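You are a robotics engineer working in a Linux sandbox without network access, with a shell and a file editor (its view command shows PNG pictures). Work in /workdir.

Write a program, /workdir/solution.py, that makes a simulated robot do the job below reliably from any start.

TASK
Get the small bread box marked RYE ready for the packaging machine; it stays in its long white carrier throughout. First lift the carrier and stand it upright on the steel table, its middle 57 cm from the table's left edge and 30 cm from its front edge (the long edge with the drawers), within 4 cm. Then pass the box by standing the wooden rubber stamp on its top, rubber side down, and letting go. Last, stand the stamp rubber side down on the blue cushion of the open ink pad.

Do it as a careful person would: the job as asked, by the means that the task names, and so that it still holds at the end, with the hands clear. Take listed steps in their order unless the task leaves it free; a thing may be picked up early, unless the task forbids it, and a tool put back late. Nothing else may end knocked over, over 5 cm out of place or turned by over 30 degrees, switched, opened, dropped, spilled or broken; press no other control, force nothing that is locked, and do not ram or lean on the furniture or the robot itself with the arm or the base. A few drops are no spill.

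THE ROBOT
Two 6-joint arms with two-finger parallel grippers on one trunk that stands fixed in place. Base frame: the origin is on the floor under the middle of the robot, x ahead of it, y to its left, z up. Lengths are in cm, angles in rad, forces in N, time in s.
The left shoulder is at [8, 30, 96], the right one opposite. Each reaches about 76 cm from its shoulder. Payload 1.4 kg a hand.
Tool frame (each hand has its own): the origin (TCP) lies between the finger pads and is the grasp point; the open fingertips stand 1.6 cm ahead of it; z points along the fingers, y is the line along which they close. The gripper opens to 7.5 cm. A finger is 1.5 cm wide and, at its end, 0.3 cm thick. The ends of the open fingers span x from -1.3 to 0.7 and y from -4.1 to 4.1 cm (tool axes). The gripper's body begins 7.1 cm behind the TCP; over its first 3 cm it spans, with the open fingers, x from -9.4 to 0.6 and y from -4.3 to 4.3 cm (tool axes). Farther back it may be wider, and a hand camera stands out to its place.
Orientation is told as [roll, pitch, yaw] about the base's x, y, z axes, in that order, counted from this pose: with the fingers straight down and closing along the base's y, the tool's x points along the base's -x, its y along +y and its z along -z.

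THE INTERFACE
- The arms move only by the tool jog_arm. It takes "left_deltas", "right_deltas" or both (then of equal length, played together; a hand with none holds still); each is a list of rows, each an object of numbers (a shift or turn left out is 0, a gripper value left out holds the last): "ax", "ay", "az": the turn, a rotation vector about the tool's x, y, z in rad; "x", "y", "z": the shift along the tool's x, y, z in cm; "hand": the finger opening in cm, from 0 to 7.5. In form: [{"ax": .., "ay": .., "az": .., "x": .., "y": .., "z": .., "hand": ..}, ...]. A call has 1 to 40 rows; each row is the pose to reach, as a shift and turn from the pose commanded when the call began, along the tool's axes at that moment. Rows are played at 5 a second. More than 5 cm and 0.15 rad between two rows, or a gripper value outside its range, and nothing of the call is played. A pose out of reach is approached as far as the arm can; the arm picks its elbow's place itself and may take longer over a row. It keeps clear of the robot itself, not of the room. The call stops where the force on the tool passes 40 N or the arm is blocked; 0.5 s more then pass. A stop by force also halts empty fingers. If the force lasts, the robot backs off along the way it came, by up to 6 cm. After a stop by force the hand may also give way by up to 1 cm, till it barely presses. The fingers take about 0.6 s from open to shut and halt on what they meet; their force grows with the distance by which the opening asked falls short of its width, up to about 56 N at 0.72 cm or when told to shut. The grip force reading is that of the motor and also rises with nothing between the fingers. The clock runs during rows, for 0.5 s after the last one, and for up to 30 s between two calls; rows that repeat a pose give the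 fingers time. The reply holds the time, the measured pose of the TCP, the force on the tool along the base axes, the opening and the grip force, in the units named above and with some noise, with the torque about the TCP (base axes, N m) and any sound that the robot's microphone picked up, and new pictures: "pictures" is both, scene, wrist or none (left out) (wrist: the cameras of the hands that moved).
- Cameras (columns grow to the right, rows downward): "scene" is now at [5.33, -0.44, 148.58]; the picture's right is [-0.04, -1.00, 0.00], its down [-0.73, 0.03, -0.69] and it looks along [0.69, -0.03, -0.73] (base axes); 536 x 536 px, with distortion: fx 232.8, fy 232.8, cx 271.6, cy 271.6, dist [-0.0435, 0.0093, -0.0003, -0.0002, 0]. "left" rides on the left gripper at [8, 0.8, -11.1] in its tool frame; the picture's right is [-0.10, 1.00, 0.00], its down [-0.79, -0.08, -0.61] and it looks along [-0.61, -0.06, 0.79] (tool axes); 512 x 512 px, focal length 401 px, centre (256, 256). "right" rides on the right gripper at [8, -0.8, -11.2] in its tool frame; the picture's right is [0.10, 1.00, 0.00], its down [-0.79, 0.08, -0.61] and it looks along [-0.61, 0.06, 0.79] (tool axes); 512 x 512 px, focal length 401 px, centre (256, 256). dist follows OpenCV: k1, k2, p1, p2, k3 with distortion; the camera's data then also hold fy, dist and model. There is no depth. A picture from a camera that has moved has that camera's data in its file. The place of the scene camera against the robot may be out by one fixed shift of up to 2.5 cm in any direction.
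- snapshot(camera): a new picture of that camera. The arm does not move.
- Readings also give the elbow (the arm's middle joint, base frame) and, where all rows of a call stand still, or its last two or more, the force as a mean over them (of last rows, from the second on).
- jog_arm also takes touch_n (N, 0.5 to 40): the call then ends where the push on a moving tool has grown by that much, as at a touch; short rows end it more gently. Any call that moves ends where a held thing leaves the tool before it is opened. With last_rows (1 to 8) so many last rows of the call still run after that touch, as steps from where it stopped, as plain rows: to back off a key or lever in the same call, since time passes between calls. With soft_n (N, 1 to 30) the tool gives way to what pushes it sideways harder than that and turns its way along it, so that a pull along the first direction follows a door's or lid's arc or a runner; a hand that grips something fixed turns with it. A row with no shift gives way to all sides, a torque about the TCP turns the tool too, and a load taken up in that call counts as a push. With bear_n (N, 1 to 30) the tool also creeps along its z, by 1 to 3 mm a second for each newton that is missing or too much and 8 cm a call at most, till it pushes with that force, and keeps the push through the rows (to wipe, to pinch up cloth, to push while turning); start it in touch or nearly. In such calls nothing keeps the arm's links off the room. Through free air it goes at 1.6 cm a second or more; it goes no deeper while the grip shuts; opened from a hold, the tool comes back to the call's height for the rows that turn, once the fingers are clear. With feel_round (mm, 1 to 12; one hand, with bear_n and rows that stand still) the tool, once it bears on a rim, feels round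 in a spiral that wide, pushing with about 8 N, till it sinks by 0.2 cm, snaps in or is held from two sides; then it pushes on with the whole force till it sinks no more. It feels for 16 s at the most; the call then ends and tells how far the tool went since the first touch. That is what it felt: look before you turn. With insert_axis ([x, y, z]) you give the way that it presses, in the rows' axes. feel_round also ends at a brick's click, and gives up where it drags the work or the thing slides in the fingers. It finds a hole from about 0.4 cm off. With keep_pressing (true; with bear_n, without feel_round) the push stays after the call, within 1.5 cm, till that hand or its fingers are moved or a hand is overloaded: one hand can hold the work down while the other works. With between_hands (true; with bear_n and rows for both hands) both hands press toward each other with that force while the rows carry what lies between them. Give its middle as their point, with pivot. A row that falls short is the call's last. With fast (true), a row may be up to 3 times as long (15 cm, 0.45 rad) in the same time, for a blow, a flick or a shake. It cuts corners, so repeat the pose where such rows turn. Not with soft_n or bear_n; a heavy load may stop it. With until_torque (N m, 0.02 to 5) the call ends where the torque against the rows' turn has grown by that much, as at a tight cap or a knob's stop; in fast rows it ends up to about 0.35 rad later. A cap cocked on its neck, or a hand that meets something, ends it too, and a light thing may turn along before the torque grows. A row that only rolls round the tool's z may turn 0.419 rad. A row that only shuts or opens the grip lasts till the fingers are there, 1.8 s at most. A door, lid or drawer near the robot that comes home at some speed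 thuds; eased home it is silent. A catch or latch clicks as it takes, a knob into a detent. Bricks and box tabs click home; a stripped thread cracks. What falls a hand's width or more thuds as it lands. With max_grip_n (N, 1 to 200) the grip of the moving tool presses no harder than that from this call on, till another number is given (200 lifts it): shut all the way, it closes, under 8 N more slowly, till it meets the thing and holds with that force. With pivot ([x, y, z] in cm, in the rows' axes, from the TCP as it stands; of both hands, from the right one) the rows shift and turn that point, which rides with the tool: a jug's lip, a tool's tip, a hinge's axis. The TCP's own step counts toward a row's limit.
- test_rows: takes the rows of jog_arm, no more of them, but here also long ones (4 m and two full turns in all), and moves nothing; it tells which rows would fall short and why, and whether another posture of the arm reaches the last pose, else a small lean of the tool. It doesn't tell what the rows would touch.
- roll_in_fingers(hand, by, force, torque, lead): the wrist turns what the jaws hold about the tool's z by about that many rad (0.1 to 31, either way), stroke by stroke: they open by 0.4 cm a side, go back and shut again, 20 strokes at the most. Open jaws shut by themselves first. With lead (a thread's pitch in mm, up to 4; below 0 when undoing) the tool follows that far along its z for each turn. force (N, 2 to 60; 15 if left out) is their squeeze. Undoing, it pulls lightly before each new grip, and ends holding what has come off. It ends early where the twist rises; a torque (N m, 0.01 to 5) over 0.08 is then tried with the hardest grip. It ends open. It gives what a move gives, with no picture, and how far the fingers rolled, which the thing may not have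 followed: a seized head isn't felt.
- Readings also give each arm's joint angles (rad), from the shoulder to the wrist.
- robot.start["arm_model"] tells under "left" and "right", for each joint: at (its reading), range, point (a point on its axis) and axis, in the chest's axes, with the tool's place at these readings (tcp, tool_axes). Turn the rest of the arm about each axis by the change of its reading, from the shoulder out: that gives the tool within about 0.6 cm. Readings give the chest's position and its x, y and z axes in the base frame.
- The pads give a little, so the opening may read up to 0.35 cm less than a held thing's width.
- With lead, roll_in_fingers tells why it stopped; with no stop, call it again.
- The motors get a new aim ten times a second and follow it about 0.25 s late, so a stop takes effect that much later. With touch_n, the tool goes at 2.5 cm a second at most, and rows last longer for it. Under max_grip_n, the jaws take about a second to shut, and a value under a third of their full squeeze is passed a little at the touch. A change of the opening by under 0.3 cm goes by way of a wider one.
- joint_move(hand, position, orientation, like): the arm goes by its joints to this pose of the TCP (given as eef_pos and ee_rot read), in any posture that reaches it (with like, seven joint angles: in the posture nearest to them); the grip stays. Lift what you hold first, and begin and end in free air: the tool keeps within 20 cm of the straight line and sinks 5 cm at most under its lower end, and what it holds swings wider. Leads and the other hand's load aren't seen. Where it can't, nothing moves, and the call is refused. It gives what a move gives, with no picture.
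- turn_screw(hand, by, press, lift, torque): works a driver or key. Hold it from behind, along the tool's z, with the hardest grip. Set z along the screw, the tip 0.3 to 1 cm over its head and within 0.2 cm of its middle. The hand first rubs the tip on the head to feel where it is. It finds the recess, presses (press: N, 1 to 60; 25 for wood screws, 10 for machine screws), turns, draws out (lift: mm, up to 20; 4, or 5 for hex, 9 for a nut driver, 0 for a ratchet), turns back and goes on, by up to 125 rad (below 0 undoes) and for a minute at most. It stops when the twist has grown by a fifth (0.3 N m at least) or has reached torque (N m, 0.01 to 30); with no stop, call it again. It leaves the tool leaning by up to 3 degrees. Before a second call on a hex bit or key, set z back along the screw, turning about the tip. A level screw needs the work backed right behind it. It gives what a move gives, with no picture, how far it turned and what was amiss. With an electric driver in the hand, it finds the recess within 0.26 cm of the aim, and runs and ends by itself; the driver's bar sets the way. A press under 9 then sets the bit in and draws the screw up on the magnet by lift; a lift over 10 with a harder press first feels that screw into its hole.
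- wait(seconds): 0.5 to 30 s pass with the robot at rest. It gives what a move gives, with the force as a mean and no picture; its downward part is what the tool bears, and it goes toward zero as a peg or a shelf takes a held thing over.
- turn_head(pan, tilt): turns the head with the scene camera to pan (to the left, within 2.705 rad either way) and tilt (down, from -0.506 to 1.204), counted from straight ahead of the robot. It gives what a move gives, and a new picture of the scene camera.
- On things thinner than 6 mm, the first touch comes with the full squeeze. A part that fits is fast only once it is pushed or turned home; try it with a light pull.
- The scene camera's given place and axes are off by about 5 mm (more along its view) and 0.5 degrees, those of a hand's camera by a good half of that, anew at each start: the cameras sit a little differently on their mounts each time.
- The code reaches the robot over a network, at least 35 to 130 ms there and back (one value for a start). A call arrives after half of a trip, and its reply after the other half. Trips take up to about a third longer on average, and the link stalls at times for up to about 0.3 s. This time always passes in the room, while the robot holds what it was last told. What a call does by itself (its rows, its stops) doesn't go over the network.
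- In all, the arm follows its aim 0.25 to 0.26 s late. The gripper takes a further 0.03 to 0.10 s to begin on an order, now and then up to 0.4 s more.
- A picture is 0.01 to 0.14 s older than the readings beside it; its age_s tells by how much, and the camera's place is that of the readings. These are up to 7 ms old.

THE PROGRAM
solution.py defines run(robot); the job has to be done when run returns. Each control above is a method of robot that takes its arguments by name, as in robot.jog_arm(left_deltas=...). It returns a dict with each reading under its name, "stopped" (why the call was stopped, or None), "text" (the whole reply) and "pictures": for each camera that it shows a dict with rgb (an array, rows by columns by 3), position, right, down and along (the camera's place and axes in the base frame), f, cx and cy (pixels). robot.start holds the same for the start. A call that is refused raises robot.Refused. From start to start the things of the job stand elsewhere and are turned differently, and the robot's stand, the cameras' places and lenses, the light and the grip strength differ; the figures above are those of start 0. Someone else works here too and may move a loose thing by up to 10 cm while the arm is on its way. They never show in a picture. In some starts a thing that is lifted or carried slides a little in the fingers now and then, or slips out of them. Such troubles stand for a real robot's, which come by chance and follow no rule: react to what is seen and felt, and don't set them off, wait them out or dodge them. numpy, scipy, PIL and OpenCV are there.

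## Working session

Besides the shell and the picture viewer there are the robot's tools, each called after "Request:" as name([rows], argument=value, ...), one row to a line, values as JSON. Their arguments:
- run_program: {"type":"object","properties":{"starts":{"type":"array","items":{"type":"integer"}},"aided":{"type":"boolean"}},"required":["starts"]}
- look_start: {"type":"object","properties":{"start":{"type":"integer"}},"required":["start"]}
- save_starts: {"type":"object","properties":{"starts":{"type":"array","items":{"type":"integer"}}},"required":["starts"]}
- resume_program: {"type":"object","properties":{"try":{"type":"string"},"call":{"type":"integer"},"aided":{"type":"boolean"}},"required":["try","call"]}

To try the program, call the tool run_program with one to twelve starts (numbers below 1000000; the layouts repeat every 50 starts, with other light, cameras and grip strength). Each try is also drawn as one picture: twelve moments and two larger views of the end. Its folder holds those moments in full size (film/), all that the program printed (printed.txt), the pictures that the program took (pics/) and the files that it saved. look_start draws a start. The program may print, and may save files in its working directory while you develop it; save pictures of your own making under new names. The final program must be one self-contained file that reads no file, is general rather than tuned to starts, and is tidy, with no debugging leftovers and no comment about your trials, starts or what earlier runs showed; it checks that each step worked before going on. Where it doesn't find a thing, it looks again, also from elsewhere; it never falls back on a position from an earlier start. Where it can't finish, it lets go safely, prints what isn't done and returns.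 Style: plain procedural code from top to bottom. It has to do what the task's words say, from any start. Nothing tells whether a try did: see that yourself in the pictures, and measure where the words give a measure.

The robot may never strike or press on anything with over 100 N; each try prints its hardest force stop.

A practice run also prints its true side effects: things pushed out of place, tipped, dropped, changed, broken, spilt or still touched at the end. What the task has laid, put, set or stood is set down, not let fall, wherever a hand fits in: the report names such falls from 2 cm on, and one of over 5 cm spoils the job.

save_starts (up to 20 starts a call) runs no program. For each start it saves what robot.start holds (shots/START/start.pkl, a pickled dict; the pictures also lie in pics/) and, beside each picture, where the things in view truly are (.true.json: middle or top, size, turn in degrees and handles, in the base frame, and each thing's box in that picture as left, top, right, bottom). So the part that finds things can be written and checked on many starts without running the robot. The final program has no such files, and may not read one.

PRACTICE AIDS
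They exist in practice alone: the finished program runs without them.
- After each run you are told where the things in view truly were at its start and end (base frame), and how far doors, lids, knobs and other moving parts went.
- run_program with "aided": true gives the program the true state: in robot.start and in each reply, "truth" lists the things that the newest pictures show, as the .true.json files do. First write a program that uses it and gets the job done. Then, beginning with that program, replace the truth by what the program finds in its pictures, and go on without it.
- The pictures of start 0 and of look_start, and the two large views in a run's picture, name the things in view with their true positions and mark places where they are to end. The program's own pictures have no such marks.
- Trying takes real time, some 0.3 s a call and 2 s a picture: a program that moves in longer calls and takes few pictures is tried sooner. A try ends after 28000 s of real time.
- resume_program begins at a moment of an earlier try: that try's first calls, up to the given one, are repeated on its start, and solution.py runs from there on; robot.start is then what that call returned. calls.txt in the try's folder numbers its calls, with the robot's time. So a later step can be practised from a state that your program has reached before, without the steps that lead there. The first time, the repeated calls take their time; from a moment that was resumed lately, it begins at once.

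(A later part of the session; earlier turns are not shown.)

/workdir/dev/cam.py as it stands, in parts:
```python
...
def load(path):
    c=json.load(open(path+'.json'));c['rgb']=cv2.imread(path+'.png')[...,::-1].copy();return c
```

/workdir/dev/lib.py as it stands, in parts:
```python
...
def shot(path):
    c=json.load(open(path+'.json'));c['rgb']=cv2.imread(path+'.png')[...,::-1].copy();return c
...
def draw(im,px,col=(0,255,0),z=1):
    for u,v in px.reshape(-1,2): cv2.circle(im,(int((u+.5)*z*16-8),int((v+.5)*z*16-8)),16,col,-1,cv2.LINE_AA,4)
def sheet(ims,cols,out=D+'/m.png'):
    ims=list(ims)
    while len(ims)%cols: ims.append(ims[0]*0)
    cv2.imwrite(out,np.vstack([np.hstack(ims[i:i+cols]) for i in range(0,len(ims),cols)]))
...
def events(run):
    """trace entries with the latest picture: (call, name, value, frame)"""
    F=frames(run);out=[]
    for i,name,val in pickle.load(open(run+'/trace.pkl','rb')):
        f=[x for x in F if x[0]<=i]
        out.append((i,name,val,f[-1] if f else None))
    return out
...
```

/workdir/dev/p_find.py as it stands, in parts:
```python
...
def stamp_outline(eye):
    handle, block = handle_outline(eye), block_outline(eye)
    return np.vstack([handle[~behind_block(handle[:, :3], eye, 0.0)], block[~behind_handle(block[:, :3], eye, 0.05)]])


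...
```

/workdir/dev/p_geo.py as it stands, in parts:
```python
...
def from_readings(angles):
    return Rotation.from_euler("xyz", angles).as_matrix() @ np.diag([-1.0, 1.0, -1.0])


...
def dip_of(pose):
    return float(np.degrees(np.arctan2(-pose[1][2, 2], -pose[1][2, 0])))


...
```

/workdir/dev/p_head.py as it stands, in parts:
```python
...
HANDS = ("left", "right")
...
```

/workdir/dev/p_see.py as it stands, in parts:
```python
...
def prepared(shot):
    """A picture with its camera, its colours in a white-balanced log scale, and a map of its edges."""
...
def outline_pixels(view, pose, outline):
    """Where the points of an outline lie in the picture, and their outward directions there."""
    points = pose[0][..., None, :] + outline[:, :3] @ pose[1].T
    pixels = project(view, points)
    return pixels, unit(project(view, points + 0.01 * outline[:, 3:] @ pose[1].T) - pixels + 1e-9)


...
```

Request:
run_program(starts=[1,9,12,16,17,18], aided=true)

```text
start 1: the program ran to its end; ended at 201 s after 118 calls; force stops 0; side effects: none; picture: runs/014_start1/film.png
truly, at the start (base frame, cm): walled loaf carrier middle [58.2, -15.1, 92.9], turned 0.0 degrees; buffer table top [90.0, -29.0, 86.0], turned -90.0 degrees; rubber stamp middle [55.0, 20.2, 89.9], turned -166.0 degrees; small rye bread box middle [58.7, -15.0, 92.0], turned -90.0 degrees; ink pad top [72.4, 24.5, 87.4], turned 176.0 degrees; ink pad middle [72.2, 20.9, 86.8], turned 176.0 degrees; tool drawer middle [67.5, 6.0, 74.3], slid to 0.0 (shut 0.0, open 36.0)
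truly, at the end (base frame, cm): walled loaf carrier middle [78.2, -14.0, 92.9], turned 8.0 degrees; buffer table top [90.0, -29.0, 86.0], turned -90.0 degrees; rubber stamp middle [70.4, 25.0, 91.3], turned 177.0 degrees; small rye bread box middle [78.6, -13.8, 92.0], turned -82.0 degrees; ink pad top [72.4, 24.5, 87.4], turned 176.0 degrees
truly, parts that move: tool drawer slides from 0 (shut) to 360 (open) mm: 0 at the start, 0 to 0 on the way, 0 at the end; supply drawer slides from 0 (shut) to 360 (open) mm: 0 at the start, 0 to 0 on the way, 0 at the end; feed pusher slides from 0 (shut) to 1280 (open) mm: 0 at the start, 0 to 0 on the way, 0 at the end
Done.

start 9: the program ran to its end; ended at 191 s after 119 calls; force stops 0; side effects: none; picture: runs/014_start9/film.png
truly, at the start (base frame, cm): walled loaf carrier middle [44.8, -5.1, 92.9], turned 0.0 degrees; buffer table top [75.0, -19.0, 86.0], turned -90.0 degrees; rubber stamp middle [40.9, 24.4, 89.9], turned -150.0 degrees; small rye bread box middle [45.3, -5.0, 92.0], turned -90.0 degrees; ink pad top [60.5, 26.1, 87.4], turned 97.0 degrees; supply drawer middle [52.5, -54.0, 74.3], slid to 0.0 (shut 0.0, open 36.0); ink pad middle [56.9, 25.7, 86.8], turned 97.0 degrees; tool drawer middle [52.5, 16.0, 74.3], slid to 0.0 (shut 0.0, open 36.0); bread block middle [75.0, -40.0, 91.9]; writing pad middle [75.0, -60.0, 86.4], turned -94.0 degrees; small white bread box middle [72.3, 36.0, 91.5], turned -92.0 degrees
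truly, at the end (base frame, cm): walled loaf carrier middle [65.8, -5.4, 92.9], turned 1.0 degrees; buffer table top [75.0, -19.0, 86.0], turned -90.0 degrees; rubber stamp middle [60.0, 26.1, 91.3], turned -84.0 degrees; small rye bread box middle [66.3, -5.3, 92.0], turned -89.0 degrees; ink pad top [60.5, 26.1, 87.4], turned 97.0 degrees; supply drawer middle [52.5, -54.0, 74.3], slid to 0.0 (shut 0.0, open 36.0); ink pad middle [56.9, 25.7, 86.8], turned 97.0 degrees
truly, parts that move: supply drawer slides from 0 (shut) to 360 (open) mm: 0 at the start, 0 to 0 on the way, 0 at the end; tool drawer slides from 0 (shut) to 360 (open) mm: 0 at the start, 0 to 0 on the way, 0 at the end; feed pusher slides from 0 (shut) to 1280 (open) mm: 0 at the start, 0 to 0 on the way, 0 at the end
Done.

start 12: the program ran to its end; ended at 225 s after 143 calls; force stops 0; side effects: none; picture: runs/014_start12/film.png
truly, at the start (base frame, cm): walled loaf carrier middle [49.5, 0.7, 92.9], turned 0.0 degrees; buffer table top [75.0, -24.0, 86.0], turned -90.0 degrees; rubber stamp middle [47.4, 37.5, 89.9], turned -170.0 degrees; small rye bread box middle [50.0, 0.8, 92.0], turned -90.0 degrees; ink pad top [58.8, 26.9, 87.4], turned -3.0 degrees; ink pad middle [59.0, 30.5, 86.8], turned -3.0 degrees; tool drawer middle [52.5, 11.0, 74.3], slid to 0.0 (shut 0.0, open 36.0); supply drawer middle [52.5, -59.0, 74.3], slid to 0.0 (shut 0.0, open 36.0); bread block middle [75.0, -45.0, 91.9]; small white bread box middle [77.0, 41.8, 91.5], turned -92.0 degrees
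truly, at the end (base frame, cm): walled loaf carrier middle [65.9, -9.1, 92.9], turned 1.0 degrees; buffer table top [75.0, -24.0, 86.0], turned -90.0 degrees; rubber stamp middle [57.8, 27.6, 91.3], turned 178.0 degrees; small rye bread box middle [66.4, -9.0, 92.0], turned -89.0 degrees; ink pad top [58.8, 26.9, 87.4], turned -3.0 degrees; supply drawer middle [52.5, -59.0, 74.3], slid to 0.0 (shut 0.0, open 36.0)
truly, parts that move: tool drawer slides from 0 (shut) to 360 (open) mm: 0 at the start, 0 to 0 on the way, 0 at the end; supply drawer slides from 0 (shut) to 360 (open) mm: 0 at the start, 0 to 0 on the way, 0 at the end; feed pusher slides from 0 (shut) to 1280 (open) mm: 0 at the start, 0 to 0 on the way, 0 at the end
Done.

start 16: the program ran to its end; ended at 169 s after 106 calls; force stops 0; side effects: none; picture: runs/014_start16/film.png
truly, at the start (base frame, cm): walled loaf carrier middle [46.9, -15.1, 92.9], turned 0.0 degrees; buffer table top [80.0, -29.0, 86.0], turned -90.0 degrees; rubber stamp middle [43.8, 12.6, 89.9], turned 86.0 degrees; small rye bread box middle [47.4, -15.0, 92.0], turned -90.0 degrees; ink pad top [54.8, 16.0, 87.4], turned -90.0 degrees; ink pad middle [58.4, 16.0, 86.8], turned -90.0 degrees; tool drawer middle [57.5, 6.0, 74.3], slid to 0.0 (shut 0.0, open 36.0); small white bread box middle [74.4, 26.0, 91.5], turned -92.0 degrees
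truly, at the end (base frame, cm): walled loaf carrier middle [70.9, -14.7, 92.9], turned 0.0 degrees; buffer table top [80.0, -29.0, 86.0], turned -90.0 degrees; rubber stamp middle [54.0, 15.0, 91.3], turned 87.0 degrees; small rye bread box middle [71.4, -14.5, 92.0], turned -90.0 degrees; ink pad top [54.8, 16.0, 87.4], turned -90.0 degrees
truly, parts that move: tool drawer slides from 0 (shut) to 360 (open) mm: 0 at the start, 0 to 0 on the way, 0 at the end; supply drawer slides from 0 (shut) to 360 (open) mm: 0 at the start, 0 to 0 on the way, 0 at the end; feed pusher slides from 0 (shut) to 1280 (open) mm: 0 at the start, 0 to 0 on the way, 0 at the end
Done.

start 17: the program ran to its end; ended at 220 s after 135 calls; force stops 0; side effects: none; picture: runs/014_start17/film.png
truly, at the start (base frame, cm): walled loaf carrier middle [54.5, -8.6, 92.9], turned 0.0 degrees; buffer table top [80.0, -29.0, 86.0], turned -90.0 degrees; rubber stamp middle [47.8, 29.6, 89.9], turned 83.0 degrees; small rye bread box middle [55.0, -8.5, 92.0], turned -90.0 degrees; ink pad top [62.0, 26.2, 87.4], turned -11.0 degrees; ink pad middle [62.7, 29.8, 86.8], turned -11.0 degrees; tool drawer middle [57.5, 6.0, 74.3], slid to 0.0 (shut 0.0, open 36.0); small white bread box middle [82.0, 32.5, 91.5], turned -92.0 degrees
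truly, at the end (base frame, cm): walled loaf carrier middle [70.9, -14.0, 92.9], turned 0.0 degrees; buffer table top [80.0, -29.0, 86.0], turned -90.0 degrees; rubber stamp middle [60.7, 25.7, 91.3], turned 170.0 degrees; small rye bread box middle [71.4, -13.8, 92.0], turned -90.0 degrees; ink pad top [62.0, 26.2, 87.4], turned -11.0 degrees
truly, parts that move: tool drawer slides from 0 (shut) to 360 (open) mm: 0 at the start, 0 to 0 on the way, 0 at the end; supply drawer slides from 0 (shut) to 360 (open) mm: 0 at the start, 0 to 0 on the way, 0 at the end; feed pusher slides from 0 (shut) to 1280 (open) mm: 0 at the start, 0 to 0 on the way, 0 at the end
Done.

start 18: the program ran to its end; ended at 424 s after 132 calls; force stops 0; side effects: none; picture: runs/014_start18/film.png
truly, at the start (base frame, cm): walled loaf carrier middle [54.5, -13.9, 92.9], turned 0.0 degrees; buffer table top [80.0, -24.0, 86.0], turned -90.0 degrees; rubber stamp middle [47.0, 24.4, 89.9], turned -53.0 degrees; small rye bread box middle [55.0, -13.8, 92.0], turned -90.0 degrees; ink pad top [63.0, 31.8, 87.4], turned -93.0 degrees; ink pad middle [66.6, 31.6, 86.8], turned -93.0 degrees; tool drawer middle [57.5, 11.0, 74.3], slid to 0.0 (shut 0.0, open 36.0); supply drawer middle [57.5, -59.0, 74.3], slid to 0.0 (shut 0.0, open 36.0)
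truly, at the end (base frame, cm): walled loaf carrier middle [71.2, -9.6, 92.9], turned 0.0 degrees; buffer table top [80.0, -24.0, 86.0], turned -90.0 degrees; rubber stamp middle [72.0, -8.9, 101.4], turned -81.0 degrees; small rye bread box middle [71.7, -9.5, 92.0], turned -91.0 degrees; ink pad top [63.0, 31.8, 87.4], turned -93.0 degrees
truly, parts that move: tool drawer slides from 0 (shut) to 360 (open) mm: 0 at the start, 0 to 0 on the way, 0 at the end; supply drawer slides from 0 (shut) to 360 (open) mm: 0 at the start, 0 to 0 on the way, 0 at the end; feed pusher slides from 0 (shut) to 1280 (open) mm: 0 at the start, 0 to 0 on the way, 0 at the end
Not done: standing the stamp on the ink pad
```

```bash
cd /workdir; grep -nE ">>|TEXT" runs/014_start18/log.txt | cut -c1-170 | sed -n 8,70p; for s in 1 9 12 16 17; do echo $s; grep -E ">> (carry |target now|stamp plan|on cush)|TEXT" runs/014_start$s/log.txt | cut -c1-130; done
```

```text
60:>> carry ({left: 2.21, right: 0.71}, {left: 0.02, right: 0.05})
66:>> carry ({left: 2.21, right: 0.71}, {left: 0.03, right: 0.06})
72:>> carry ({left: 2.21, right: 0.71}, {left: 0.05, right: 0.05})
75:   TEXT stopped in row 4 (right hand): the arm was blocked; the commanded pose is now the measured one
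80:>> carry ({left: 2.21, right: 0.71}, {left: 0.02, right: 0.08})
94:>> survey {carrier: <72.0 -9.8 86.0 y-1 t0>, lid: <72.7 -9.5 97.5 y-2 t0>, cushion: <63.6 32.0 87.4 y90 t0>, boxes: (<83.3 27.7 86.0 y-2 t0>)}
95:>> righting plan (0.88, left, table, [47.34, 18.41, 86.0], 85.00, 31.75, 4.00, -15.67)
98:>> stamp first (<47.7 24.3 85.5 y125 t5>, 0.62)
101:>> survey {carrier: <72.0 -9.8 86.0 y-1 t0>, lid: <72.7 -9.5 97.5 y-2 t0>, cushion: <63.6 32.0 87.4 y90 t0>, boxes: (<83.3 27.7 86.0 y-1 t0>), stamp: <46.3 23.7 87.6 
102:>> stamp plan (right, lid, [71.35, -9.93, 97.5], 18, 30, 10, 17.54)
105:>> lid close <73.2 -8.2 89.0 y-1 t5>
108:>> stamp first (<47.4 27.7 89.3 y126 t4>, 0.91)
111:>> stamp near (<46.9 26.8 89.4 y126 t7>, 0.84)
114:>> stamp near (<47.2 26.9 89.3 y126 t9>, 0.80)
120:>> stamp held (<46.9 26.6 90.7 y127 t7>, 0.77)
124:>> stamp held (<71.6 -8.3 108.1 y107 t13>, 0.81)
127:>> target now (<72.5 -9.0 97.5 y-4 t0>, <72.7 -9.5 97.5 y-2 t0>)
140:>> lowered None
148:>> stamp put (<74.7 -7.3 105.4 y101 t8>, 0.85)
151:>> survey {carrier: <72.0 -9.8 86.0 y-1 t0>, lid: <72.7 -9.5 97.5 y-2 t0>, cushion: <63.6 32.0 87.4 y90 t0>, boxes: (<83.4 27.7 86.0 y-1 t0>)}
152:>> stamp plan (right, table, [47.34, 18.41, 86.0], 14, 10, 20, 14.48)
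155:>> stamp first (<76.8 -12.5 104.5 y174 t109>, 0.60)
158:>> survey {carrier: <72.0 -9.8 86.0 y-1 t0>, lid: <72.7 -9.5 97.5 y-2 t0>, cushion: <63.6 32.0 87.4 y90 t0>, boxes: (<83.4 27.7 86.0 y-1 t0>)}
159:>> righting plan None
161:>> survey {carrier: <72.0 -9.8 86.0 y-1 t0>, lid: <72.7 -9.5 97.5 y-2 t0>, cushion: <63.6 32.0 87.4 y90 t0>, boxes: (<83.4 27.7 86.0 y-2 t0>), stamp: <95.5 -12.0 89.4
162:>> righting plan None
164:>> survey {carrier: <72.0 -9.8 86.0 y-1 t0>, lid: <72.7 -9.5 97.5 y-2 t0>, cushion: <63.6 32.0 87.4 y90 t0>, boxes: (<83.4 27.7 86.0 y-1 t0>), stamp: <84.2 -5.3 86.0 
168:>> survey {carrier: <72.0 -9.8 86.0 y-1 t0>, lid: <72.7 -9.5 97.5 y-2 t0>, cushion: <63.6 32.0 87.4 y90 t0>, boxes: (<83.4 27.7 86.0 y-1 t0>), stamp: <88.5 -5.3 89.4 
169:>> righting plan None
174:>> survey {carrier: <72.0 -9.8 86.0 y-1 t0>, lid: <72.6 -9.5 97.5 y-2 t0>, cushion: <63.6 32.1 87.4 y89 t0>, boxes: (<83.4 27.8 86.0 y-2 t0>)}
175:>> stamp plan (right, table, [47.5, -8.59, 86.0], 18, 10, 30, 11.26)
178:>> stamp first (<76.9 -12.9 106.1 y179 t113>, 0.57)
181:>> survey {carrier: <72.0 -9.8 86.0 y-1 t0>, lid: <72.7 -9.5 97.5 y-2 t0>, cushion: <63.7 32.0 87.4 y89 t0>, boxes: (<83.4 27.7 86.0 y-2 t0>)}
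182:>> righting plan None
187:>> survey {carrier: <72.0 -9.8 86.0 y-1 t0>, lid: <72.7 -9.5 97.5 y-2 t0>, cushion: <63.6 32.0 87.4 y90 t0>, boxes: (<83.3 27.7 86.0 y-1 t0>, <81.1 -44.8 86.0 y-13 t0
188:>> stamp plan (right, table, [47.5, -8.59, 86.0], 18, 10, 30, 11.27)
191:>> stamp first (<76.4 -12.6 105.1 y173 t110>, 0.60)
194:>> survey {carrier: <72.0 -9.8 86.0 y-1 t0>, lid: <72.7 -9.5 97.5 y-2 t0>, cushion: <63.6 32.0 87.4 y90 t0>, boxes: (<83.3 27.7 86.0 y-2 t0>)}
195:>> righting plan None
200:>> survey {carrier: <72.0 -9.8 86.0 y-1 t0>, lid: <72.7 -9.5 97.5 y-2 t0>, cushion: <63.6 32.0 87.4 y90 t0>, boxes: (<83.3 27.7 86.0 y-1 t0>)}
201:>> stamp plan (right, table, [47.5, -8.59, 86.0], 18, 10, 30, 11.28)
204:>> stamp first (<75.9 -12.5 105.1 y172 t110>, 0.63)
207:>> survey {carrier: <72.0 -9.8 86.0 y-1 t0>, lid: <72.7 -9.5 97.5 y-1 t0>, cushion: <63.6 32.1 87.4 y90 t0>, boxes: (<83.3 27.7 86.0 y-2 t0>, <86.5 -10.4 86.0 y4 t0>,
208:>> righting plan None
213:>> survey {carrier: <72.0 -9.8 86.0 y-1 t0>, lid: <72.7 -9.5 97.5 y-2 t0>, cushion: <63.6 32.0 87.4 y90 t0>, boxes: (<83.3 27.7 86.0 y-2 t0>, <81.1 -44.8 86.0 y-12 t0
214:>> stamp plan (right, table, [47.5, -8.59, 86.0], 18, 10, 30, 11.27)
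217:>> stamp first (<77.4 -12.8 103.8 y173 t107>, 0.59)
220:>> survey {carrier: <72.0 -9.8 86.0 y-1 t0>, lid: <72.7 -9.5 97.5 y-2 t0>, cushion: <63.7 32.1 87.4 y90 t0>, boxes: (<83.4 27.7 86.0 y-2 t0>)}
221:>> righting plan None
226:>> survey {carrier: <72.0 -9.8 86.0 y-1 t0>, lid: <72.6 -9.5 97.5 y-2 t0>, cushion: <63.6 32.0 87.4 y89 t0>, boxes: (<83.3 27.7 86.0 y-2 t0>)}
227:>> stamp plan (right, table, [47.5, -8.59, 86.0], 18, 10, 30, 11.20)
230:>> stamp first (<76.4 -12.4 104.7 y172 t109>, 0.62)
233:>> survey {carrier: <72.0 -9.8 86.0 y-1 t0>, lid: <72.7 -9.5 97.5 y-2 t0>, cushion: <63.6 32.0 87.4 y89 t0>, boxes: (<83.4 27.7 86.0 y-2 t0>)}
234:>> righting plan None
239:>> survey {carrier: <72.0 -9.8 86.0 y-1 t0>, lid: <72.7 -9.5 97.5 y-2 t0>, cushion: <63.6 32.0 87.4 y89 t0>, boxes: (<83.3 27.7 86.0 y-1 t0>)}
240:>> stamp plan (right, table, [47.5, -8.59, 86.0], 18, 10, 30, 11.26)
243:>> stamp first (<77.4 -12.0 104.4 y164 t101>, 0.61)
246:>> survey {carrier: <72.0 -9.8 86.0 y-1 t0>, lid: <72.7 -9.5 97.5 y-1 t0>, cushion: <63.6 32.0 87.4 y90 t0>, boxes: (<83.3 27.7 86.0 y-1 t0>)}
1
>> carry plan (<78.5 -13.4 86.0 y8 t0>, {left: <-3.0 19.0 11.7 y180 t105>, right: <-1.9 -18.6 12.2 y180 t100>})
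>> carry ({left: 3.40, right: 0.09}, {left: 0.00, right: 0.03})
>> carry ({left: 3.40, right: 0.09}, {left: 0.01, right: 0.02})
>> carry ({left: 3.40, right: 0.09}, {left: 0.01, right: 0.00})
>> carry ({left: 3.40, right: 0.09}, {left: 0.02, right: 0.00})
>> carry ({left: 3.40, right: 0.09}, {left: 0.02, right: 0.00})
>> carry ({left: 3.40, right: 0.09}, {left: 0.03, right: 0.00})
>> carry ({left: 3.40, right: 0.09}, {left: 0.04, right: 0.00})
>> carry ({left: 3.40, right: 0.09}, {left: 0.05, right: 0.00})
>> stamp plan (right, lid, [77.52, -13.55, 97.5], 4, 30, 10, 28.40)
>> target now (None, <78.9 -13.2 97.5 y9 t0>)
>> stamp plan (right, table, [56.77, 4.03, 86.0], 4, 10, 10, 16.06)
>> stamp plan (left, cushion, [72.05, 24.68, 87.4], 30, -20, -10, 4.14)
>> target now (<71.9 24.3 87.4 y169 t0>, <72.1 24.7 87.4 y-2 t0>)
>> on cushion ([-1.04, 0.11, -0.2], -179.90, -0.49, [-0.86, -1.38])
9
>> carry plan (<66.5 -5.1 86.0 y0 t0>, {left: <-1.7 19.0 9.7 y180 t125>, right: <-1.9 -18.6 10.7 y180 t120>})
>> carry ({left: 1.02, right: 1.64}, {left: 0.02, right: 0.00})
>> carry ({left: 1.02, right: 1.64}, {left: 0.00, right: 0.00})
>> carry ({left: 1.02, right: 1.64}, {left: 0.02, right: 0.00})
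>> carry ({left: 1.02, right: 1.64}, {left: 0.01, right: 0.00})
>> carry ({left: 1.02, right: 1.64}, {left: 0.00, right: 0.00})
>> carry ({left: 1.02, right: 1.64}, {left: 0.02, right: 0.00})
>> carry ({left: 1.02, right: 1.64}, {left: 0.03, right: 0.00})
>> carry ({left: 1.02, right: 1.64}, {left: 0.04, right: 0.00})
>> stamp plan (right, lid, [65.53, -5.73, 97.5], 26, 40, 20, 13.58)
>> target now (<66.8 -5.3 97.5 y1 t0>, <66.8 -5.2 97.5 y1 t0>)
>> stamp plan (right, table, [42.48, -13.19, 86.0], 26, 20, 30, 8.05)
>> stamp plan (left, cushion, [60.7, 26.22, 87.4], 35, -70, 10, 3.64)
>> target now (<60.3 26.0 87.4 y102 t0>, <60.7 26.2 87.4 y97 t0>)
>> on cushion ([-0.02, -0.02, -0.1], -0.56, -0.25, [-1.86, -1.45])
12
>> carry plan (<67.8 -9.3 86.0 y0 t0>, {left: <-1.7 19.0 9.7 y180 t125>, right: <-1.9 -18.6 10.7 y180 t120>})
>> carry ({left: 0.99, right: 1.41}, {left: 0.00, right: 0.01})
>> carry ({left: 0.99, right: 1.41}, {left: 0.02, right: 0.02})
>> carry ({left: 0.99, right: 1.41}, {left: 0.00, right: 0.02})
>> carry ({left: 0.99, right: 1.41}, {left: 0.01, right: 0.01})
>> carry ({left: 0.99, right: 1.41}, {left: 0.02, right: 0.02})
>> carry ({left: 0.99, right: 1.41}, {left: 0.02, right: 0.02})
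>> carry ({left: 0.99, right: 1.41}, {left: 0.01, right: 0.01})
>> carry ({left: 0.99, right: 1.41}, {left: 0.01, right: 0.02})
>> stamp plan (left, table, [43.76, -8.43, 86.0], 35, 10, -50, 15.73)
>> stamp plan (right, lid, [66.97, -8.5, 97.5], 26, 20, 10, 13.07)
>> target now (<68.3 -8.1 97.5 y-2 t0>, <68.3 -8.0 97.5 y-1 t0>)
>> stamp plan (right, table, [43.76, -8.43, 86.0], 26, 20, 30, 7.58)
>> stamp plan (left, cushion, [60.37, 27.62, 87.4], 35, -50, 0, 3.35)
>> target now (<60.3 27.2 87.4 y171 t0>, <60.4 27.6 87.4 y-1 t0>)
>> on cushion ([0.2, 0.32, -0.28], 179.33, -0.70, [-1.68, -1.15])
16
>> carry plan (<71.4 -14.8 86.0 y0 t0>, {left: <-2.7 19.0 11.4 y180 t110>, right: <-1.9 -18.6 10.7 y180 t120>})
>> carry ({left: 2.96, right: 1.36}, {left: 0.02, right: 0.04})
>> carry ({left: 2.96, right: 1.36}, {left: 0.03, right: 0.05})
>> carry ({left: 2.96, right: 1.36}, {left: 0.03, right: 0.04})
>> carry ({left: 2.96, right: 1.36}, {left: 0.03, right: 0.04})
>> carry ({left: 2.96, right: 1.36}, {left: 0.04, right: 0.04})
>> carry ({left: 2.96, right: 1.36}, {left: 0.02, right: 0.04})
>> carry ({left: 2.96, right: 1.36}, {left: 0.01, right: 0.04})
>> carry ({left: 2.96, right: 1.36}, {left: 0.05, right: 0.05})
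>> carry ({left: 2.96, right: 1.36}, {left: 0.05, right: 0.05})
>> stamp plan (right, lid, [70.63, -14.23, 97.5], 18, 40, 20, 12.46)
>> target now (<72.0 -13.9 97.5 y-2 t0>, <72.0 -13.9 97.5 y-2 t0>)
>> stamp plan (right, cushion, [54.92, 16.25, 87.4], 22, 20, 50, 6.46)
>> target now (<54.7 16.6 87.4 y89 t0>, <54.9 16.2 87.4 y90 t0>)
>> on cushion ([-0.19, -0.03, -0.18], -3.51, -0.46, [-1.63, -1.29])
17
>> carry plan (<71.3 -14.3 86.0 y0 t0>, {left: <-2.7 19.0 11.4 y180 t110>, right: <-1.9 -18.6 10.7 y180 t120>})
>> carry ({left: 3.17, right: 1.32}, {left: 0.00, right: 0.04})
>> carry ({left: 3.17, right: 1.32}, {left: 0.00, right: 0.02})
>> carry ({left: 3.17, right: 1.32}, {left: 0.00, right: 0.04})
>> carry ({left: 3.17, right: 1.32}, {left: 0.00, right: 0.04})
>> carry ({left: 3.17, right: 1.32}, {left: 0.01, right: 0.05})
>> carry ({left: 3.17, right: 1.32}, {left: 0.00, right: 0.04})
>> carry ({left: 3.17, right: 1.32}, {left: 0.00, right: 0.05})
>> stamp plan (left, table, [47.26, 13.63, 86.0], 35, -20, -10, 18.10)
>> stamp plan (right, lid, [70.74, -13.95, 97.5], 22, 30, 20, 14.69)
>> target now (<72.1 -13.6 97.5 y-2 t0>, <72.1 -13.6 97.5 y-2 t0>)
>> stamp plan (right, table, [47.3, -13.37, 86.0], 22, 10, 30, 8.74)
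>> stamp plan (left, cushion, [62.56, 26.65, 87.4], 35, -60, 10, 3.30)
>> target now (None, <62.6 26.7 87.4 y171 t0>)
>> on cushion ([-0.0, 0.15, -0.26], -178.49, -0.66, [-1.86, -1.28])
```

```bash
cd /workdir; sed -n 62,158p runs/014_start18/log.txt | cut -c1-150; cd dev; cat > show.py <<'E'
"""show.py run name [name..] : fitted stamp outlines at trace events (full picture)"""
from lib import *
run=sys.argv[1];want=set(map(int,sys.argv[2:]));ims=[]
for i,name,val,f in events(run):
    if i in want and name.startswith('stamp') and name!='stamp plan':
        s=shot(f[2]);v=prepared(s);p=val[0];im=s['rgb'][...,::-1].copy()
        draw(im,outline_pixels(v,p,stamp_outline(p[1].T@(v['eye']-p[0])))[0]);im=im[::-1,::-1].copy()
        cv2.putText(im,'#%d %s %.2f'%(i,name,val[1]),(3,15),0,.5,(0,255,255),1);ims.append(cv2.resize(im,(400,400),interpolation=cv2.INTER_AREA))
sheet(ims,3)
E
python3 show.py ../runs/014_start18 $(grep -B1 -E ">> stamp (first|put)" ../runs/014_start18/log.txt | grep -oE "^#[0-9]+" | tr -d '#' | head -6)
```

```text
#30 r [66.4, -29.0, 108.0] dip 20 hd -2 q 1.31 Fz -7 w 0.80 t 42
      = walled loaf carrier [68.1, -10.8, 101.2] y0.0 t6
#31 snapshot ['left']
#32 snapshot ['right']
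>> carry ({left: 2.21, right: 0.71}, {left: 0.03, right: 0.06})
#33 l [69.8, 9.5, 104.2] dip 17 hd -1 q 0.96 Fz -8 w 0.77 t 43
#33 r [70.8, -27.6, 106.7] dip 19 hd -1 q 1.05 Fz -8 w 0.80 t 43
      = walled loaf carrier [72.3, -9.5, 99.8] y0.0 t6
#34 snapshot ['left']
#35 snapshot ['right']
>> carry ({left: 2.21, right: 0.71}, {left: 0.05, right: 0.05})
#36 l [68.7, 9.8, 98.6] dip 25 hd -1 q 1.02 Fz -2 w 0.80 t 46
#36 r [69.8, -27.5, 100.5] dip 27 hd -1 q 1.12 Fz -5 w 0.80 t 46
   TEXT stopped in row 4 (right hand): the arm was blocked; the commanded pose is now the measured one
      = walled loaf carrier [70.6, -9.4, 93.9] y0.0 t2
#37 snapshot ['left']
      = walled loaf carrier [70.5, -9.4, 93.8] y0.0 t2
#38 snapshot ['right']
>> carry ({left: 2.21, right: 0.71}, {left: 0.02, right: 0.08})
#39 l [69.1, 9.7, 97.5] dip 23 hd -1 q 1.06 Fz -1 w 0.77 t 47
#39 r [70.2, -27.6, 99.5] dip 26 hd -1 q 1.17 Fz -2 w 0.80 t 47
      = walled loaf carrier [71.1, -9.4, 92.9] y0.0 t0
#40 l [69.3, 9.4, 97.6] dip 23 hd -2 q 1.04 Fz -2 w 0.77 t 48
#40 r [70.2, -27.7, 99.6] dip 25 hd -1 q 1.17 Fz -1 w 0.80 t 48
      = walled loaf carrier [71.2, -9.6, 92.9] y0.0 t0
#41 l [70.7, 9.2, 100.4] dip 17 hd -2 q 1.02 Fz 0 w 7.49 t 51
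#41 r [71.4, -27.7, 102.5] dip 20 hd -1 q 1.15 Fz -2 w 7.49 t 51
#42 l [58.8, 9.9, 107.8] dip 17 hd -1 q 1.54 Fz -1 w 7.49 t 54
#42 r [59.7, -27.5, 110.2] dip 19 hd -1 q 1.60 Fz 2 w 7.49 t 54
#43 l [27.4, 47.8, 110.1] dip 34 hd 26 q 2.02 Fz -5 w 7.49 t 57
#43 r [28.1, -48.1, 110.5] dip 32 hd -25 q 2.01 Fz -1 w 7.49 t 57
#44 turn_head [0.08, 0.87]
>> survey {carrier: <72.0 -9.8 86.0 y-1 t0>, lid: <72.7 -9.5 97.5 y-2 t0>, cushion: <63.6 32.0 87.4 y90 t0>, boxes: (<83.3 27.7 86.0 y-2 t0>)}
>> righting plan (0.88, left, table, [47.34, 18.41, 86.0], 85.00, 31.75, 4.00, -15.67)
#45 l [46.0, 23.9, 98.9] dip 83 hd 32 q 0.99 Fz -4 w 7.49 t 65
#46 snapshot ['left']
>> stamp first (<47.7 24.3 85.5 y125 t5>, 0.62)
#47 l [27.2, 47.7, 110.2] dip 34 hd 26 q 2.00 Fz 3 w 7.49 t 76
#48 turn_head [0.08, 0.87]
>> survey {carrier: <72.0 -9.8 86.0 y-1 t0>, lid: <72.7 -9.5 97.5 y-2 t0>, cushion: <63.6 32.0 87.4 y90 t0>, boxes: (<83.3 27.7 86.0 y-1 t0>), stamp: 
>> stamp plan (right, lid, [71.35, -9.93, 97.5], 18, 30, 10, 17.54)
#49 r [57.0, -12.9, 102.4] dip 40 hd 9 q 1.31 Fz -3 w 7.49 t 85
#50 snapshot ['right']
>> lid close <73.2 -8.2 89.0 y-1 t5>
#51 r [37.9, 18.6, 98.2] dip 38 hd 30 q 1.11 Fz -3 w 7.49 t 88
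#52 snapshot ['right']
>> stamp first (<47.4 27.7 89.3 y126 t4>, 0.91)
#53 r [44.9, 25.6, 96.8] dip 16 hd 29 q 1.06 Fz -0 w 7.49 t 92
#54 snapshot ['right']
>> stamp near (<46.9 26.8 89.4 y126 t7>, 0.84)
#55 r [47.2, 26.4, 95.2] dip 16 hd 29 q 0.91 Fz -0 w 7.49 t 94
#56 snapshot ['right']
>> stamp near (<47.2 26.9 89.3 y126 t9>, 0.80)
#57 r [47.2, 26.5, 95.1] dip 16 hd 30 q 0.91 Fz -0 w 2.73 t 97
      = rubber stamp [47.1, 24.4, 89.9] y-53.0 t0
#58 r [47.1, 26.3, 96.5] dip 17 hd 30 q 0.84 Fz 0 w 2.73 t 99
      = rubber stamp [46.9, 24.1, 91.3] y-53.0 t2
#59 snapshot ['right']
>> stamp held (<46.9 26.6 90.7 y127 t7>, 0.77)
#60 r [71.3, -8.9, 113.6] dip 11 hd 10 q 0.32 Fz 1 w 2.73 t 106
      = rubber stamp [69.0, -9.9, 101.6] y-73.0 t5
#61 snapshot ['right']
>> stamp held (<71.6 -8.3 108.1 y107 t13>, 0.81)
#62 snapshot ['scene']
      = rubber stamp [69.0, -9.9, 101.5] y-73.0 t4
>> target now (<72.5 -9.0 97.5 y-4 t0>, <72.7 -9.5 97.5 y-2 t0>)
#63 r [71.8, -8.6, 110.1] dip 14 hd 10 q 0.50 Fz 3 w 2.73 t 109
      = rubber stamp [70.2, -9.5, 105.2] y-73.0 t4
#64 r [72.0, -8.9, 109.6] dip 13 hd 10 q 0.61 Fz 3 w 2.73 t 111
      = rubber stamp [70.7, -9.5, 104.2] y-73.0 t3
#65 r [71.9, -9.0, 108.6] dip 13 hd 10 q 0.71 Fz 2 w 2.73 t 112
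      = rubber stamp [70.8, -9.6, 103.3] y-73.0 t3
#66 r [71.9, -9.0, 107.8] dip 13 hd 10 q 0.78 Fz 2 w 2.73 t 114
      = rubber stamp [70.9, -9.6, 102.5] y-73.0 t4
#67 r [71.8, -9.0, 106.8] dip 13 hd 10 q 0.85 Fz 2 w 2.73 t 115
      = rubber stamp [70.9, -9.6, 101.6] y-73.0 t4
#68 r [71.9, -9.0, 106.9] dip 11 hd 10 q 0.89 Fz 4 w 2.73 t 116
      = rubber stamp [71.1, -9.6, 101.6] y-73.0 t5
>> lowered None
#69 r [72.1, -8.7, 110.1] dip 7 hd 10 q 0.87 Fz -3 w 2.73 t 118
      = rubber stamp [71.8, -9.5, 104.6] y-73.0 t9
#70 r [72.2, -8.7, 110.4] dip 6 hd 10 q 0.87 Fz -2 w 7.49 t 120
      = rubber stamp [72.0, -8.9, 101.4] y-81.0 t0
#71 r [67.3, -9.5, 111.9] dip 5 hd 10 q 1.23 Fz 3 w 7.49 t 122
#72 r [63.3, -10.4, 113.0] dip 28 hd 10 q 0.46 Fz -6 w 7.49 t 125
#73 snapshot ['right']
>> stamp put (<74.7 -7.3 105.4 y101 t8>, 0.85)
#74 r [28.0, -48.2, 111.1] dip 32 hd -25 q 1.98 Fz 3 w 7.49 t 130
#75 turn_head [0.08, 0.87]
>> survey {carrier: <72.0 -9.8 86.0 y-1 t0>, lid: <72.7 -9.5 97.5 y-2 t0>, cushion: <63.6 32.0 87.4 y90 t0>, boxes: (<83.4 27.7 86.0 y-1 t0>)}
>> stamp plan (right, table, [47.34, 18.41, 86.0], 14, 10, 20, 14.48)
#76 r [60.2, -12.0, 111.6] dip 37 hd 10 q 0.49 Fz 0 w 7.49 t 140
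#77 snapshot ['right']
>> stamp first (<76.8 -12.5 104.5 y174 t109>, 0.60)
#78 r [27.9, -48.1, 110.2] dip 33 hd -25 q 2.01 Fz 2 w 7.49 t 152
#79 turn_head [0.08, 0.87]
>> survey {carrier: <72.0 -9.8 86.0 y-1 t0>, lid: <72.7 -9.5 97.5 y-2 t0>, cushion: <63.6 32.0 87.4 y90 t0>, boxes: (<83.4 27.7 86.0 y-1 t0>)}
```

View /workdir/dev/m.png

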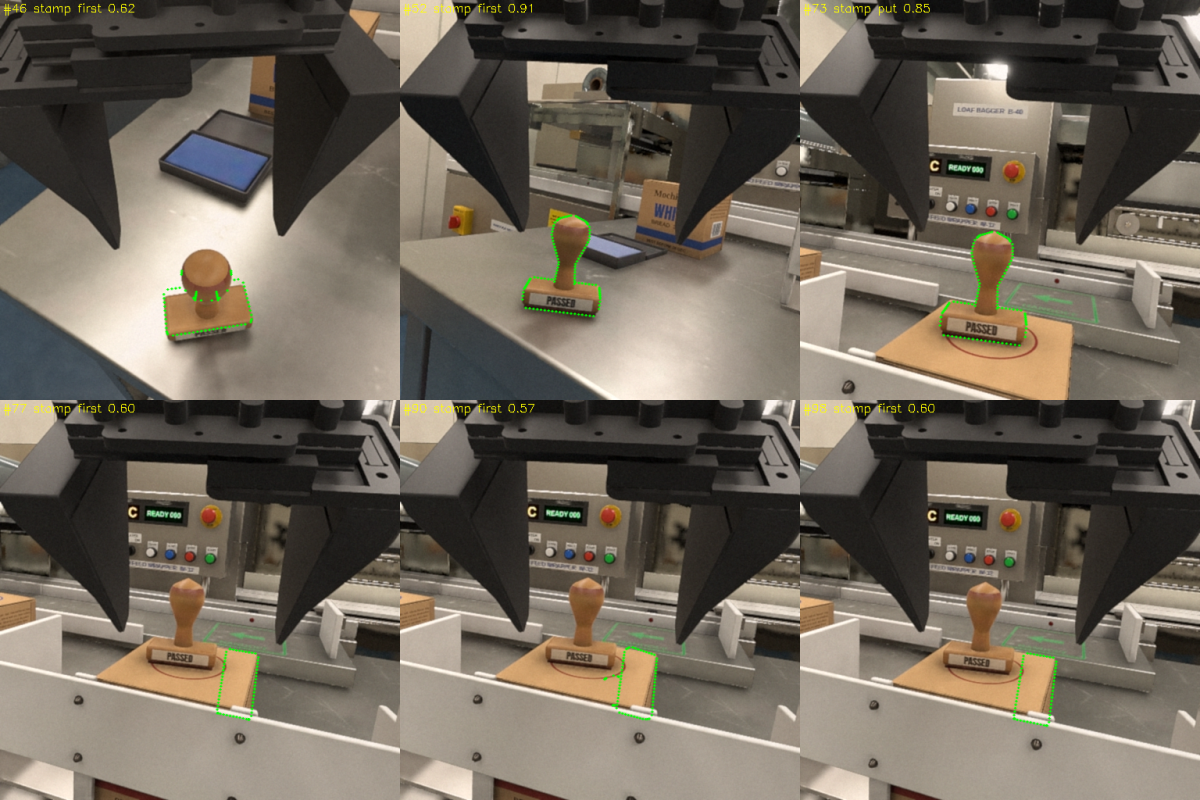

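```bash
cd /workdir/dev; cat > aim.py <<'E'
from lib import *
L=pickle.load(open(sys.argv[1]+'/log.pkl','rb'));a,b=int(sys.argv[2]),int(sys.argv[3]);hs=sys.argv[4] if len(sys.argv)>4 else 'lr'
for i in range(a,min(b+1,len(L)-1)):
    name,r,pics,_=L[i]
    if name!='jog_arm': continue
    aim=L[i+1][3];o='#%d'%i
    for h in HANDS:
        if h[0] in hs:
            m=(np.array(r[h+'_eef_pos']),from_readings(r[h+'_ee_rot']))
            o+=' %s meas %s d%.0f aim %s d%.0f F %s |'%(h[0],m[0].round(1),dip_of(m),aim[h][0].round(1),dip_of(aim[h]),np.round(r[h+'_force']))
    print(o,'STOP' if r['stopped'] else '')
E
python3 aim.py ../runs/014_start18 9 45 | sed 's/  */ /g'; python3 aim.py ../runs/014_start18 49 76 r | sed 's/  */ /g'; python3 -c "
import pickle;L=pickle.load(open('../runs/014_start18/log.pkl','rb'));print(L[36][1]['text'])"; sed -n 20,62p ../runs/014_start18/log.txt | grep "= wall"
```

```text
#9 l meas [ 39.2 0.9 101.3] d43 aim [ 39.1 0.9 101.5] d43 F [ 4. -4. 4.] | r meas [ 38.1 -24.4 101.6] d43 aim [ 37.9 -24.5 101.5] d43 F [ 0. -1. -1.] | 
#13 l meas [ 51.9 4.1 100.1] d25 aim [52.3 4.1 99.9] d25 F [-5. 3. -1.] | r meas [ 53.2 -32. 101.3] d28 aim [ 53.6 -32.1 101.4] d28 F [-5. -0. -0.] | 
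#14 l meas [52.3 4. 97.1] d24 aim [52.3 4.1 96.2] d25 F [-0. 0. 2.] | r meas [ 53.8 -32.1 99. ] d26 aim [ 53.6 -32.1 97.7] d28 F [-2. -0. 5.] | 
#15 l meas [52.5 4.6 97.1] d24 aim [52.3 4.1 96.2] d25 F [-1. 1. 2.] | r meas [ 53.8 -32.4 99. ] d26 aim [ 53.6 -32.1 97.7] d28 F [-2. -2. 3.] | 
#18 l meas [52.7 4.6 98.3] d24 aim [ 53.9 3.5 104.3] d16 F [ 0. 1. -8.] | r meas [ 53.9 -32.4 100.2] d26 aim [ 55.7 -32.5 106.6] d15 F [ 1. -2. -8.] | 
#21 l meas [ 52.7 4.6 100. ] d24 aim [ 53.8 3.6 106.2] d16 F [-3. 4. -9.] | r meas [ 54. -32.4 102.1] d26 aim [ 55.6 -32.4 108.5] d15 F [-0. -1. -9.] | 
#24 l meas [ 56.6 5.9 101.8] d23 aim [ 58.1 4.9 106.9] d15 F [-5. 4. -7.] | r meas [ 57.9 -31.2 103.8] d25 aim [ 59.6 -31.2 109. ] d15 F [-6. -1. -5.] | 
#27 l meas [59.5 7.2 98.5] d29 aim [59.5 7.2 98.5] d29 F [-0. -0. -1.] | r meas [ 60.7 -30. 99.9] d31 aim [ 60.7 -30. 99.9] d31 F [ 0. -1. -4.] | STOP
#30 l meas [ 65.7 8. 105.6] d17 aim [ 66.3 7.5 108.2] d14 F [-14. 8. -10.] | r meas [ 66.4 -29. 108. ] d20 aim [ 67.7 -28.7 110.3] d14 F [-7. -2. -7.] | 
#33 l meas [ 69.8 9.5 104.2] d17 aim [ 70.4 8.9 106.7] d13 F [-10. 4. -8.] | r meas [ 70.8 -27.6 106.7] d19 aim [ 71.7 -27.5 108.5] d14 F [-9. -2. -8.] | 
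#36 l meas [68.7 9.8 98.6] d25 aim [68.7 9.8 98.6] d25 F [ 1. -1. -2.] | r meas [ 69.8 -27.5 100.5] d27 aim [ 69.8 -27.5 100.5] d27 F [ 0. -0. -5.] | STOP
#39 l meas [69.1 9.7 97.5] d23 aim [68.7 9.8 96.6] d25 F [-6. 2. -1.] | r meas [ 70.2 -27.6 99.5] d26 aim [ 69.8 -27.5 98.6] d27 F [ 1. -0. -2.] | 
#40 l meas [69.3 9.4 97.6] d23 aim [69.1 9.7 97.5] d23 F [ 3. -1. -2.] | r meas [ 70.2 -27.7 99.6] d25 aim [ 70.2 -27.6 99.5] d26 F [ 8. 1. -1.] | 
#41 l meas [ 70.7 9.2 100.4] d17 aim [ 70.7 9.2 100.4] d17 F [ 3. -1. 0.] | r meas [ 71.4 -27.7 102.5] d20 aim [ 71.4 -27.7 102.5] d20 F [ 1. 0. -2.] | 
#42 l meas [ 58.8 9.9 107.8] d17 aim [ 58.7 9.6 107.4] d17 F [ 3. -2. -1.] | r meas [ 59.7 -27.5 110.2] d19 aim [ 59.4 -27.5 109.5] d20 F [5. 0. 2.] | 
#43 l meas [ 27.4 47.8 110.1] d34 aim [ 28. 48. 110.] d35 F [-0. -3. -5.] | r meas [ 28.1 -48.1 110.5] d32 aim [ 28. -48. 110.] d35 F [ 0. 0. -1.] | 
#45 l meas [46. 23.9 98.9] d83 aim [46.3 23.7 98. ] d85 F [-8. 2. -4.] | r meas [ 28. -48.1 110.4] d33 aim [ 28. -48. 110.] d35 F [ 1. -1. 0.] | 
#49 r meas [ 57. -12.9 102.4] d40 aim [ 56.6 -12.5 101. ] d43 F [-7. -3. -3.] | 
#51 r meas [37.9 18.6 98.2] d38 aim [37.3 18.6 97.6] d40 F [ -4. -10. -3.] | 
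#53 r meas [44.9 25.6 96.8] d16 aim [44.6 25.5 95.5] d18 F [-5. -8. -0.] | 
#55 r meas [47.2 26.4 95.2] d16 aim [46.7 26.3 93.9] d18 F [-5. -8. -0.] | 
#57 r meas [47.2 26.5 95.1] d16 aim [46.7 26.3 93.9] d18 F [-3. -5. -0.] | 
#58 r meas [47.1 26.3 96.5] d17 aim [46.7 26.3 96.9] d18 F [2. 4. 0.] | 
#60 r meas [ 71.3 -8.9 113.6] d11 aim [ 71.5 -9.1 108.1] d18 F [-7. -2. 1.] | 
#63 r meas [ 71.8 -8.6 110.1] d14 aim [ 71.7 -9.1 107.3] d18 F [14. 3. 3.] | 
#64 r meas [ 72. -8.9 109.6] d13 aim [ 71.7 -9.4 106.3] d18 F [9. 4. 3.] | 
#65 r meas [ 71.9 -9. 108.6] d13 aim [ 71.5 -9.6 105.3] d18 F [10. 3. 2.] | 
#66 r meas [ 71.9 -9. 107.8] d13 aim [ 71.4 -9.6 104.3] d18 F [8. 3. 2.] | 
#67 r meas [ 71.8 -9. 106.8] d13 aim [ 71.3 -9.6 103.3] d18 F [14. 6. 2.] | 
#68 r meas [ 71.9 -9. 106.9] d11 aim [ 71.3 -9.7 102.3] d18 F [14. 6. 4.] | 
#69 r meas [ 72.1 -8.7 110.1] d7 aim [ 71.9 -9. 106.9] d11 F [-2. -1. -3.] | 
#70 r meas [ 72.2 -8.7 110.4] d6 aim [ 72.2 -8.7 110.4] d6 F [ 0. 0. -2.] | 
#71 r meas [ 67.3 -9.5 111.9] d5 aim [ 67.3 -9.6 111.4] d6 F [11. 3. 3.] | 
#72 r meas [ 63.3 -10.4 113. ] d28 aim [ 63.6 -10.3 111.9] d30 F [-10. -4. -6.] | 
#74 r meas [ 28. -48.2 111.1] d32 aim [ 28. -48. 110.] d35 F [ 3. -1. 3.] | 
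#76 r meas [ 60.2 -12. 111.6] d37 aim [ 60.3 -11.8 109.7] d40 F [-0. 0. 0.] | 
clock: 45.5
left_eef_pos: [68.74, 9.78, 98.62]
left_ee_rot: [0.042, -1.142, -0.064]
left_force: [0.9, -0.7, -2.2]
left_ft_torque: [-0.38, 0.38, 0.29]
left_gripper_width: 0.8
left_gripper_force: 54.3
left_joint angles: [0.386, 0.831, 0.0, 1.019, 0.176, 1.904, 0.14]
left_elbow: [25.9, 21.9, 113.8]
right_eef_pos: [69.81, -27.53, 100.52]
right_ee_rot: [0.01, -1.1, -0.028]
right_force: [0.2, -0.1, -4.8]
right_ft_torque: [-0.09, -0.67, -0.13]
right_gripper_width: 0.8
right_gripper_force: 53.6
right_joint angles: [0.052, 0.712, 0.0, 1.124, 0.206, 1.632, 0.037]
right_elbow: [25.2, -28.99, 115.99]
left joints allow a turn about the tool's z of: [2.094, -1.92]
right joints allow a turn about the tool's z of: [1.92, -2.094]
chest position: [0.04, 0.01, 95.99]
chest axes: [[1.0, 0.0, -0.0004], [0.0, 1.0, 0.0001], [0.0004, -0.0001, 1.0]]
head pan, tilt: [0.08, 0.869]
stops so far: 2
stopped in row 4 (right hand): the arm was blocked; the commanded pose is now the measured one
      = walled loaf carrier [54.6, -13.9, 92.9] y0.0 t0
      = walled loaf carrier [54.8, -14.0, 92.9] y0.0 t0
      = walled loaf carrier [54.7, -14.0, 93.7] y0.0 t1
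      = walled loaf carrier [54.8, -14.0, 95.5] y0.0 t1
      = walled loaf carrier [58.8, -12.9, 97.3] y0.0 t0
      = walled loaf carrier [61.1, -11.7, 93.7] y0.0 t6
```

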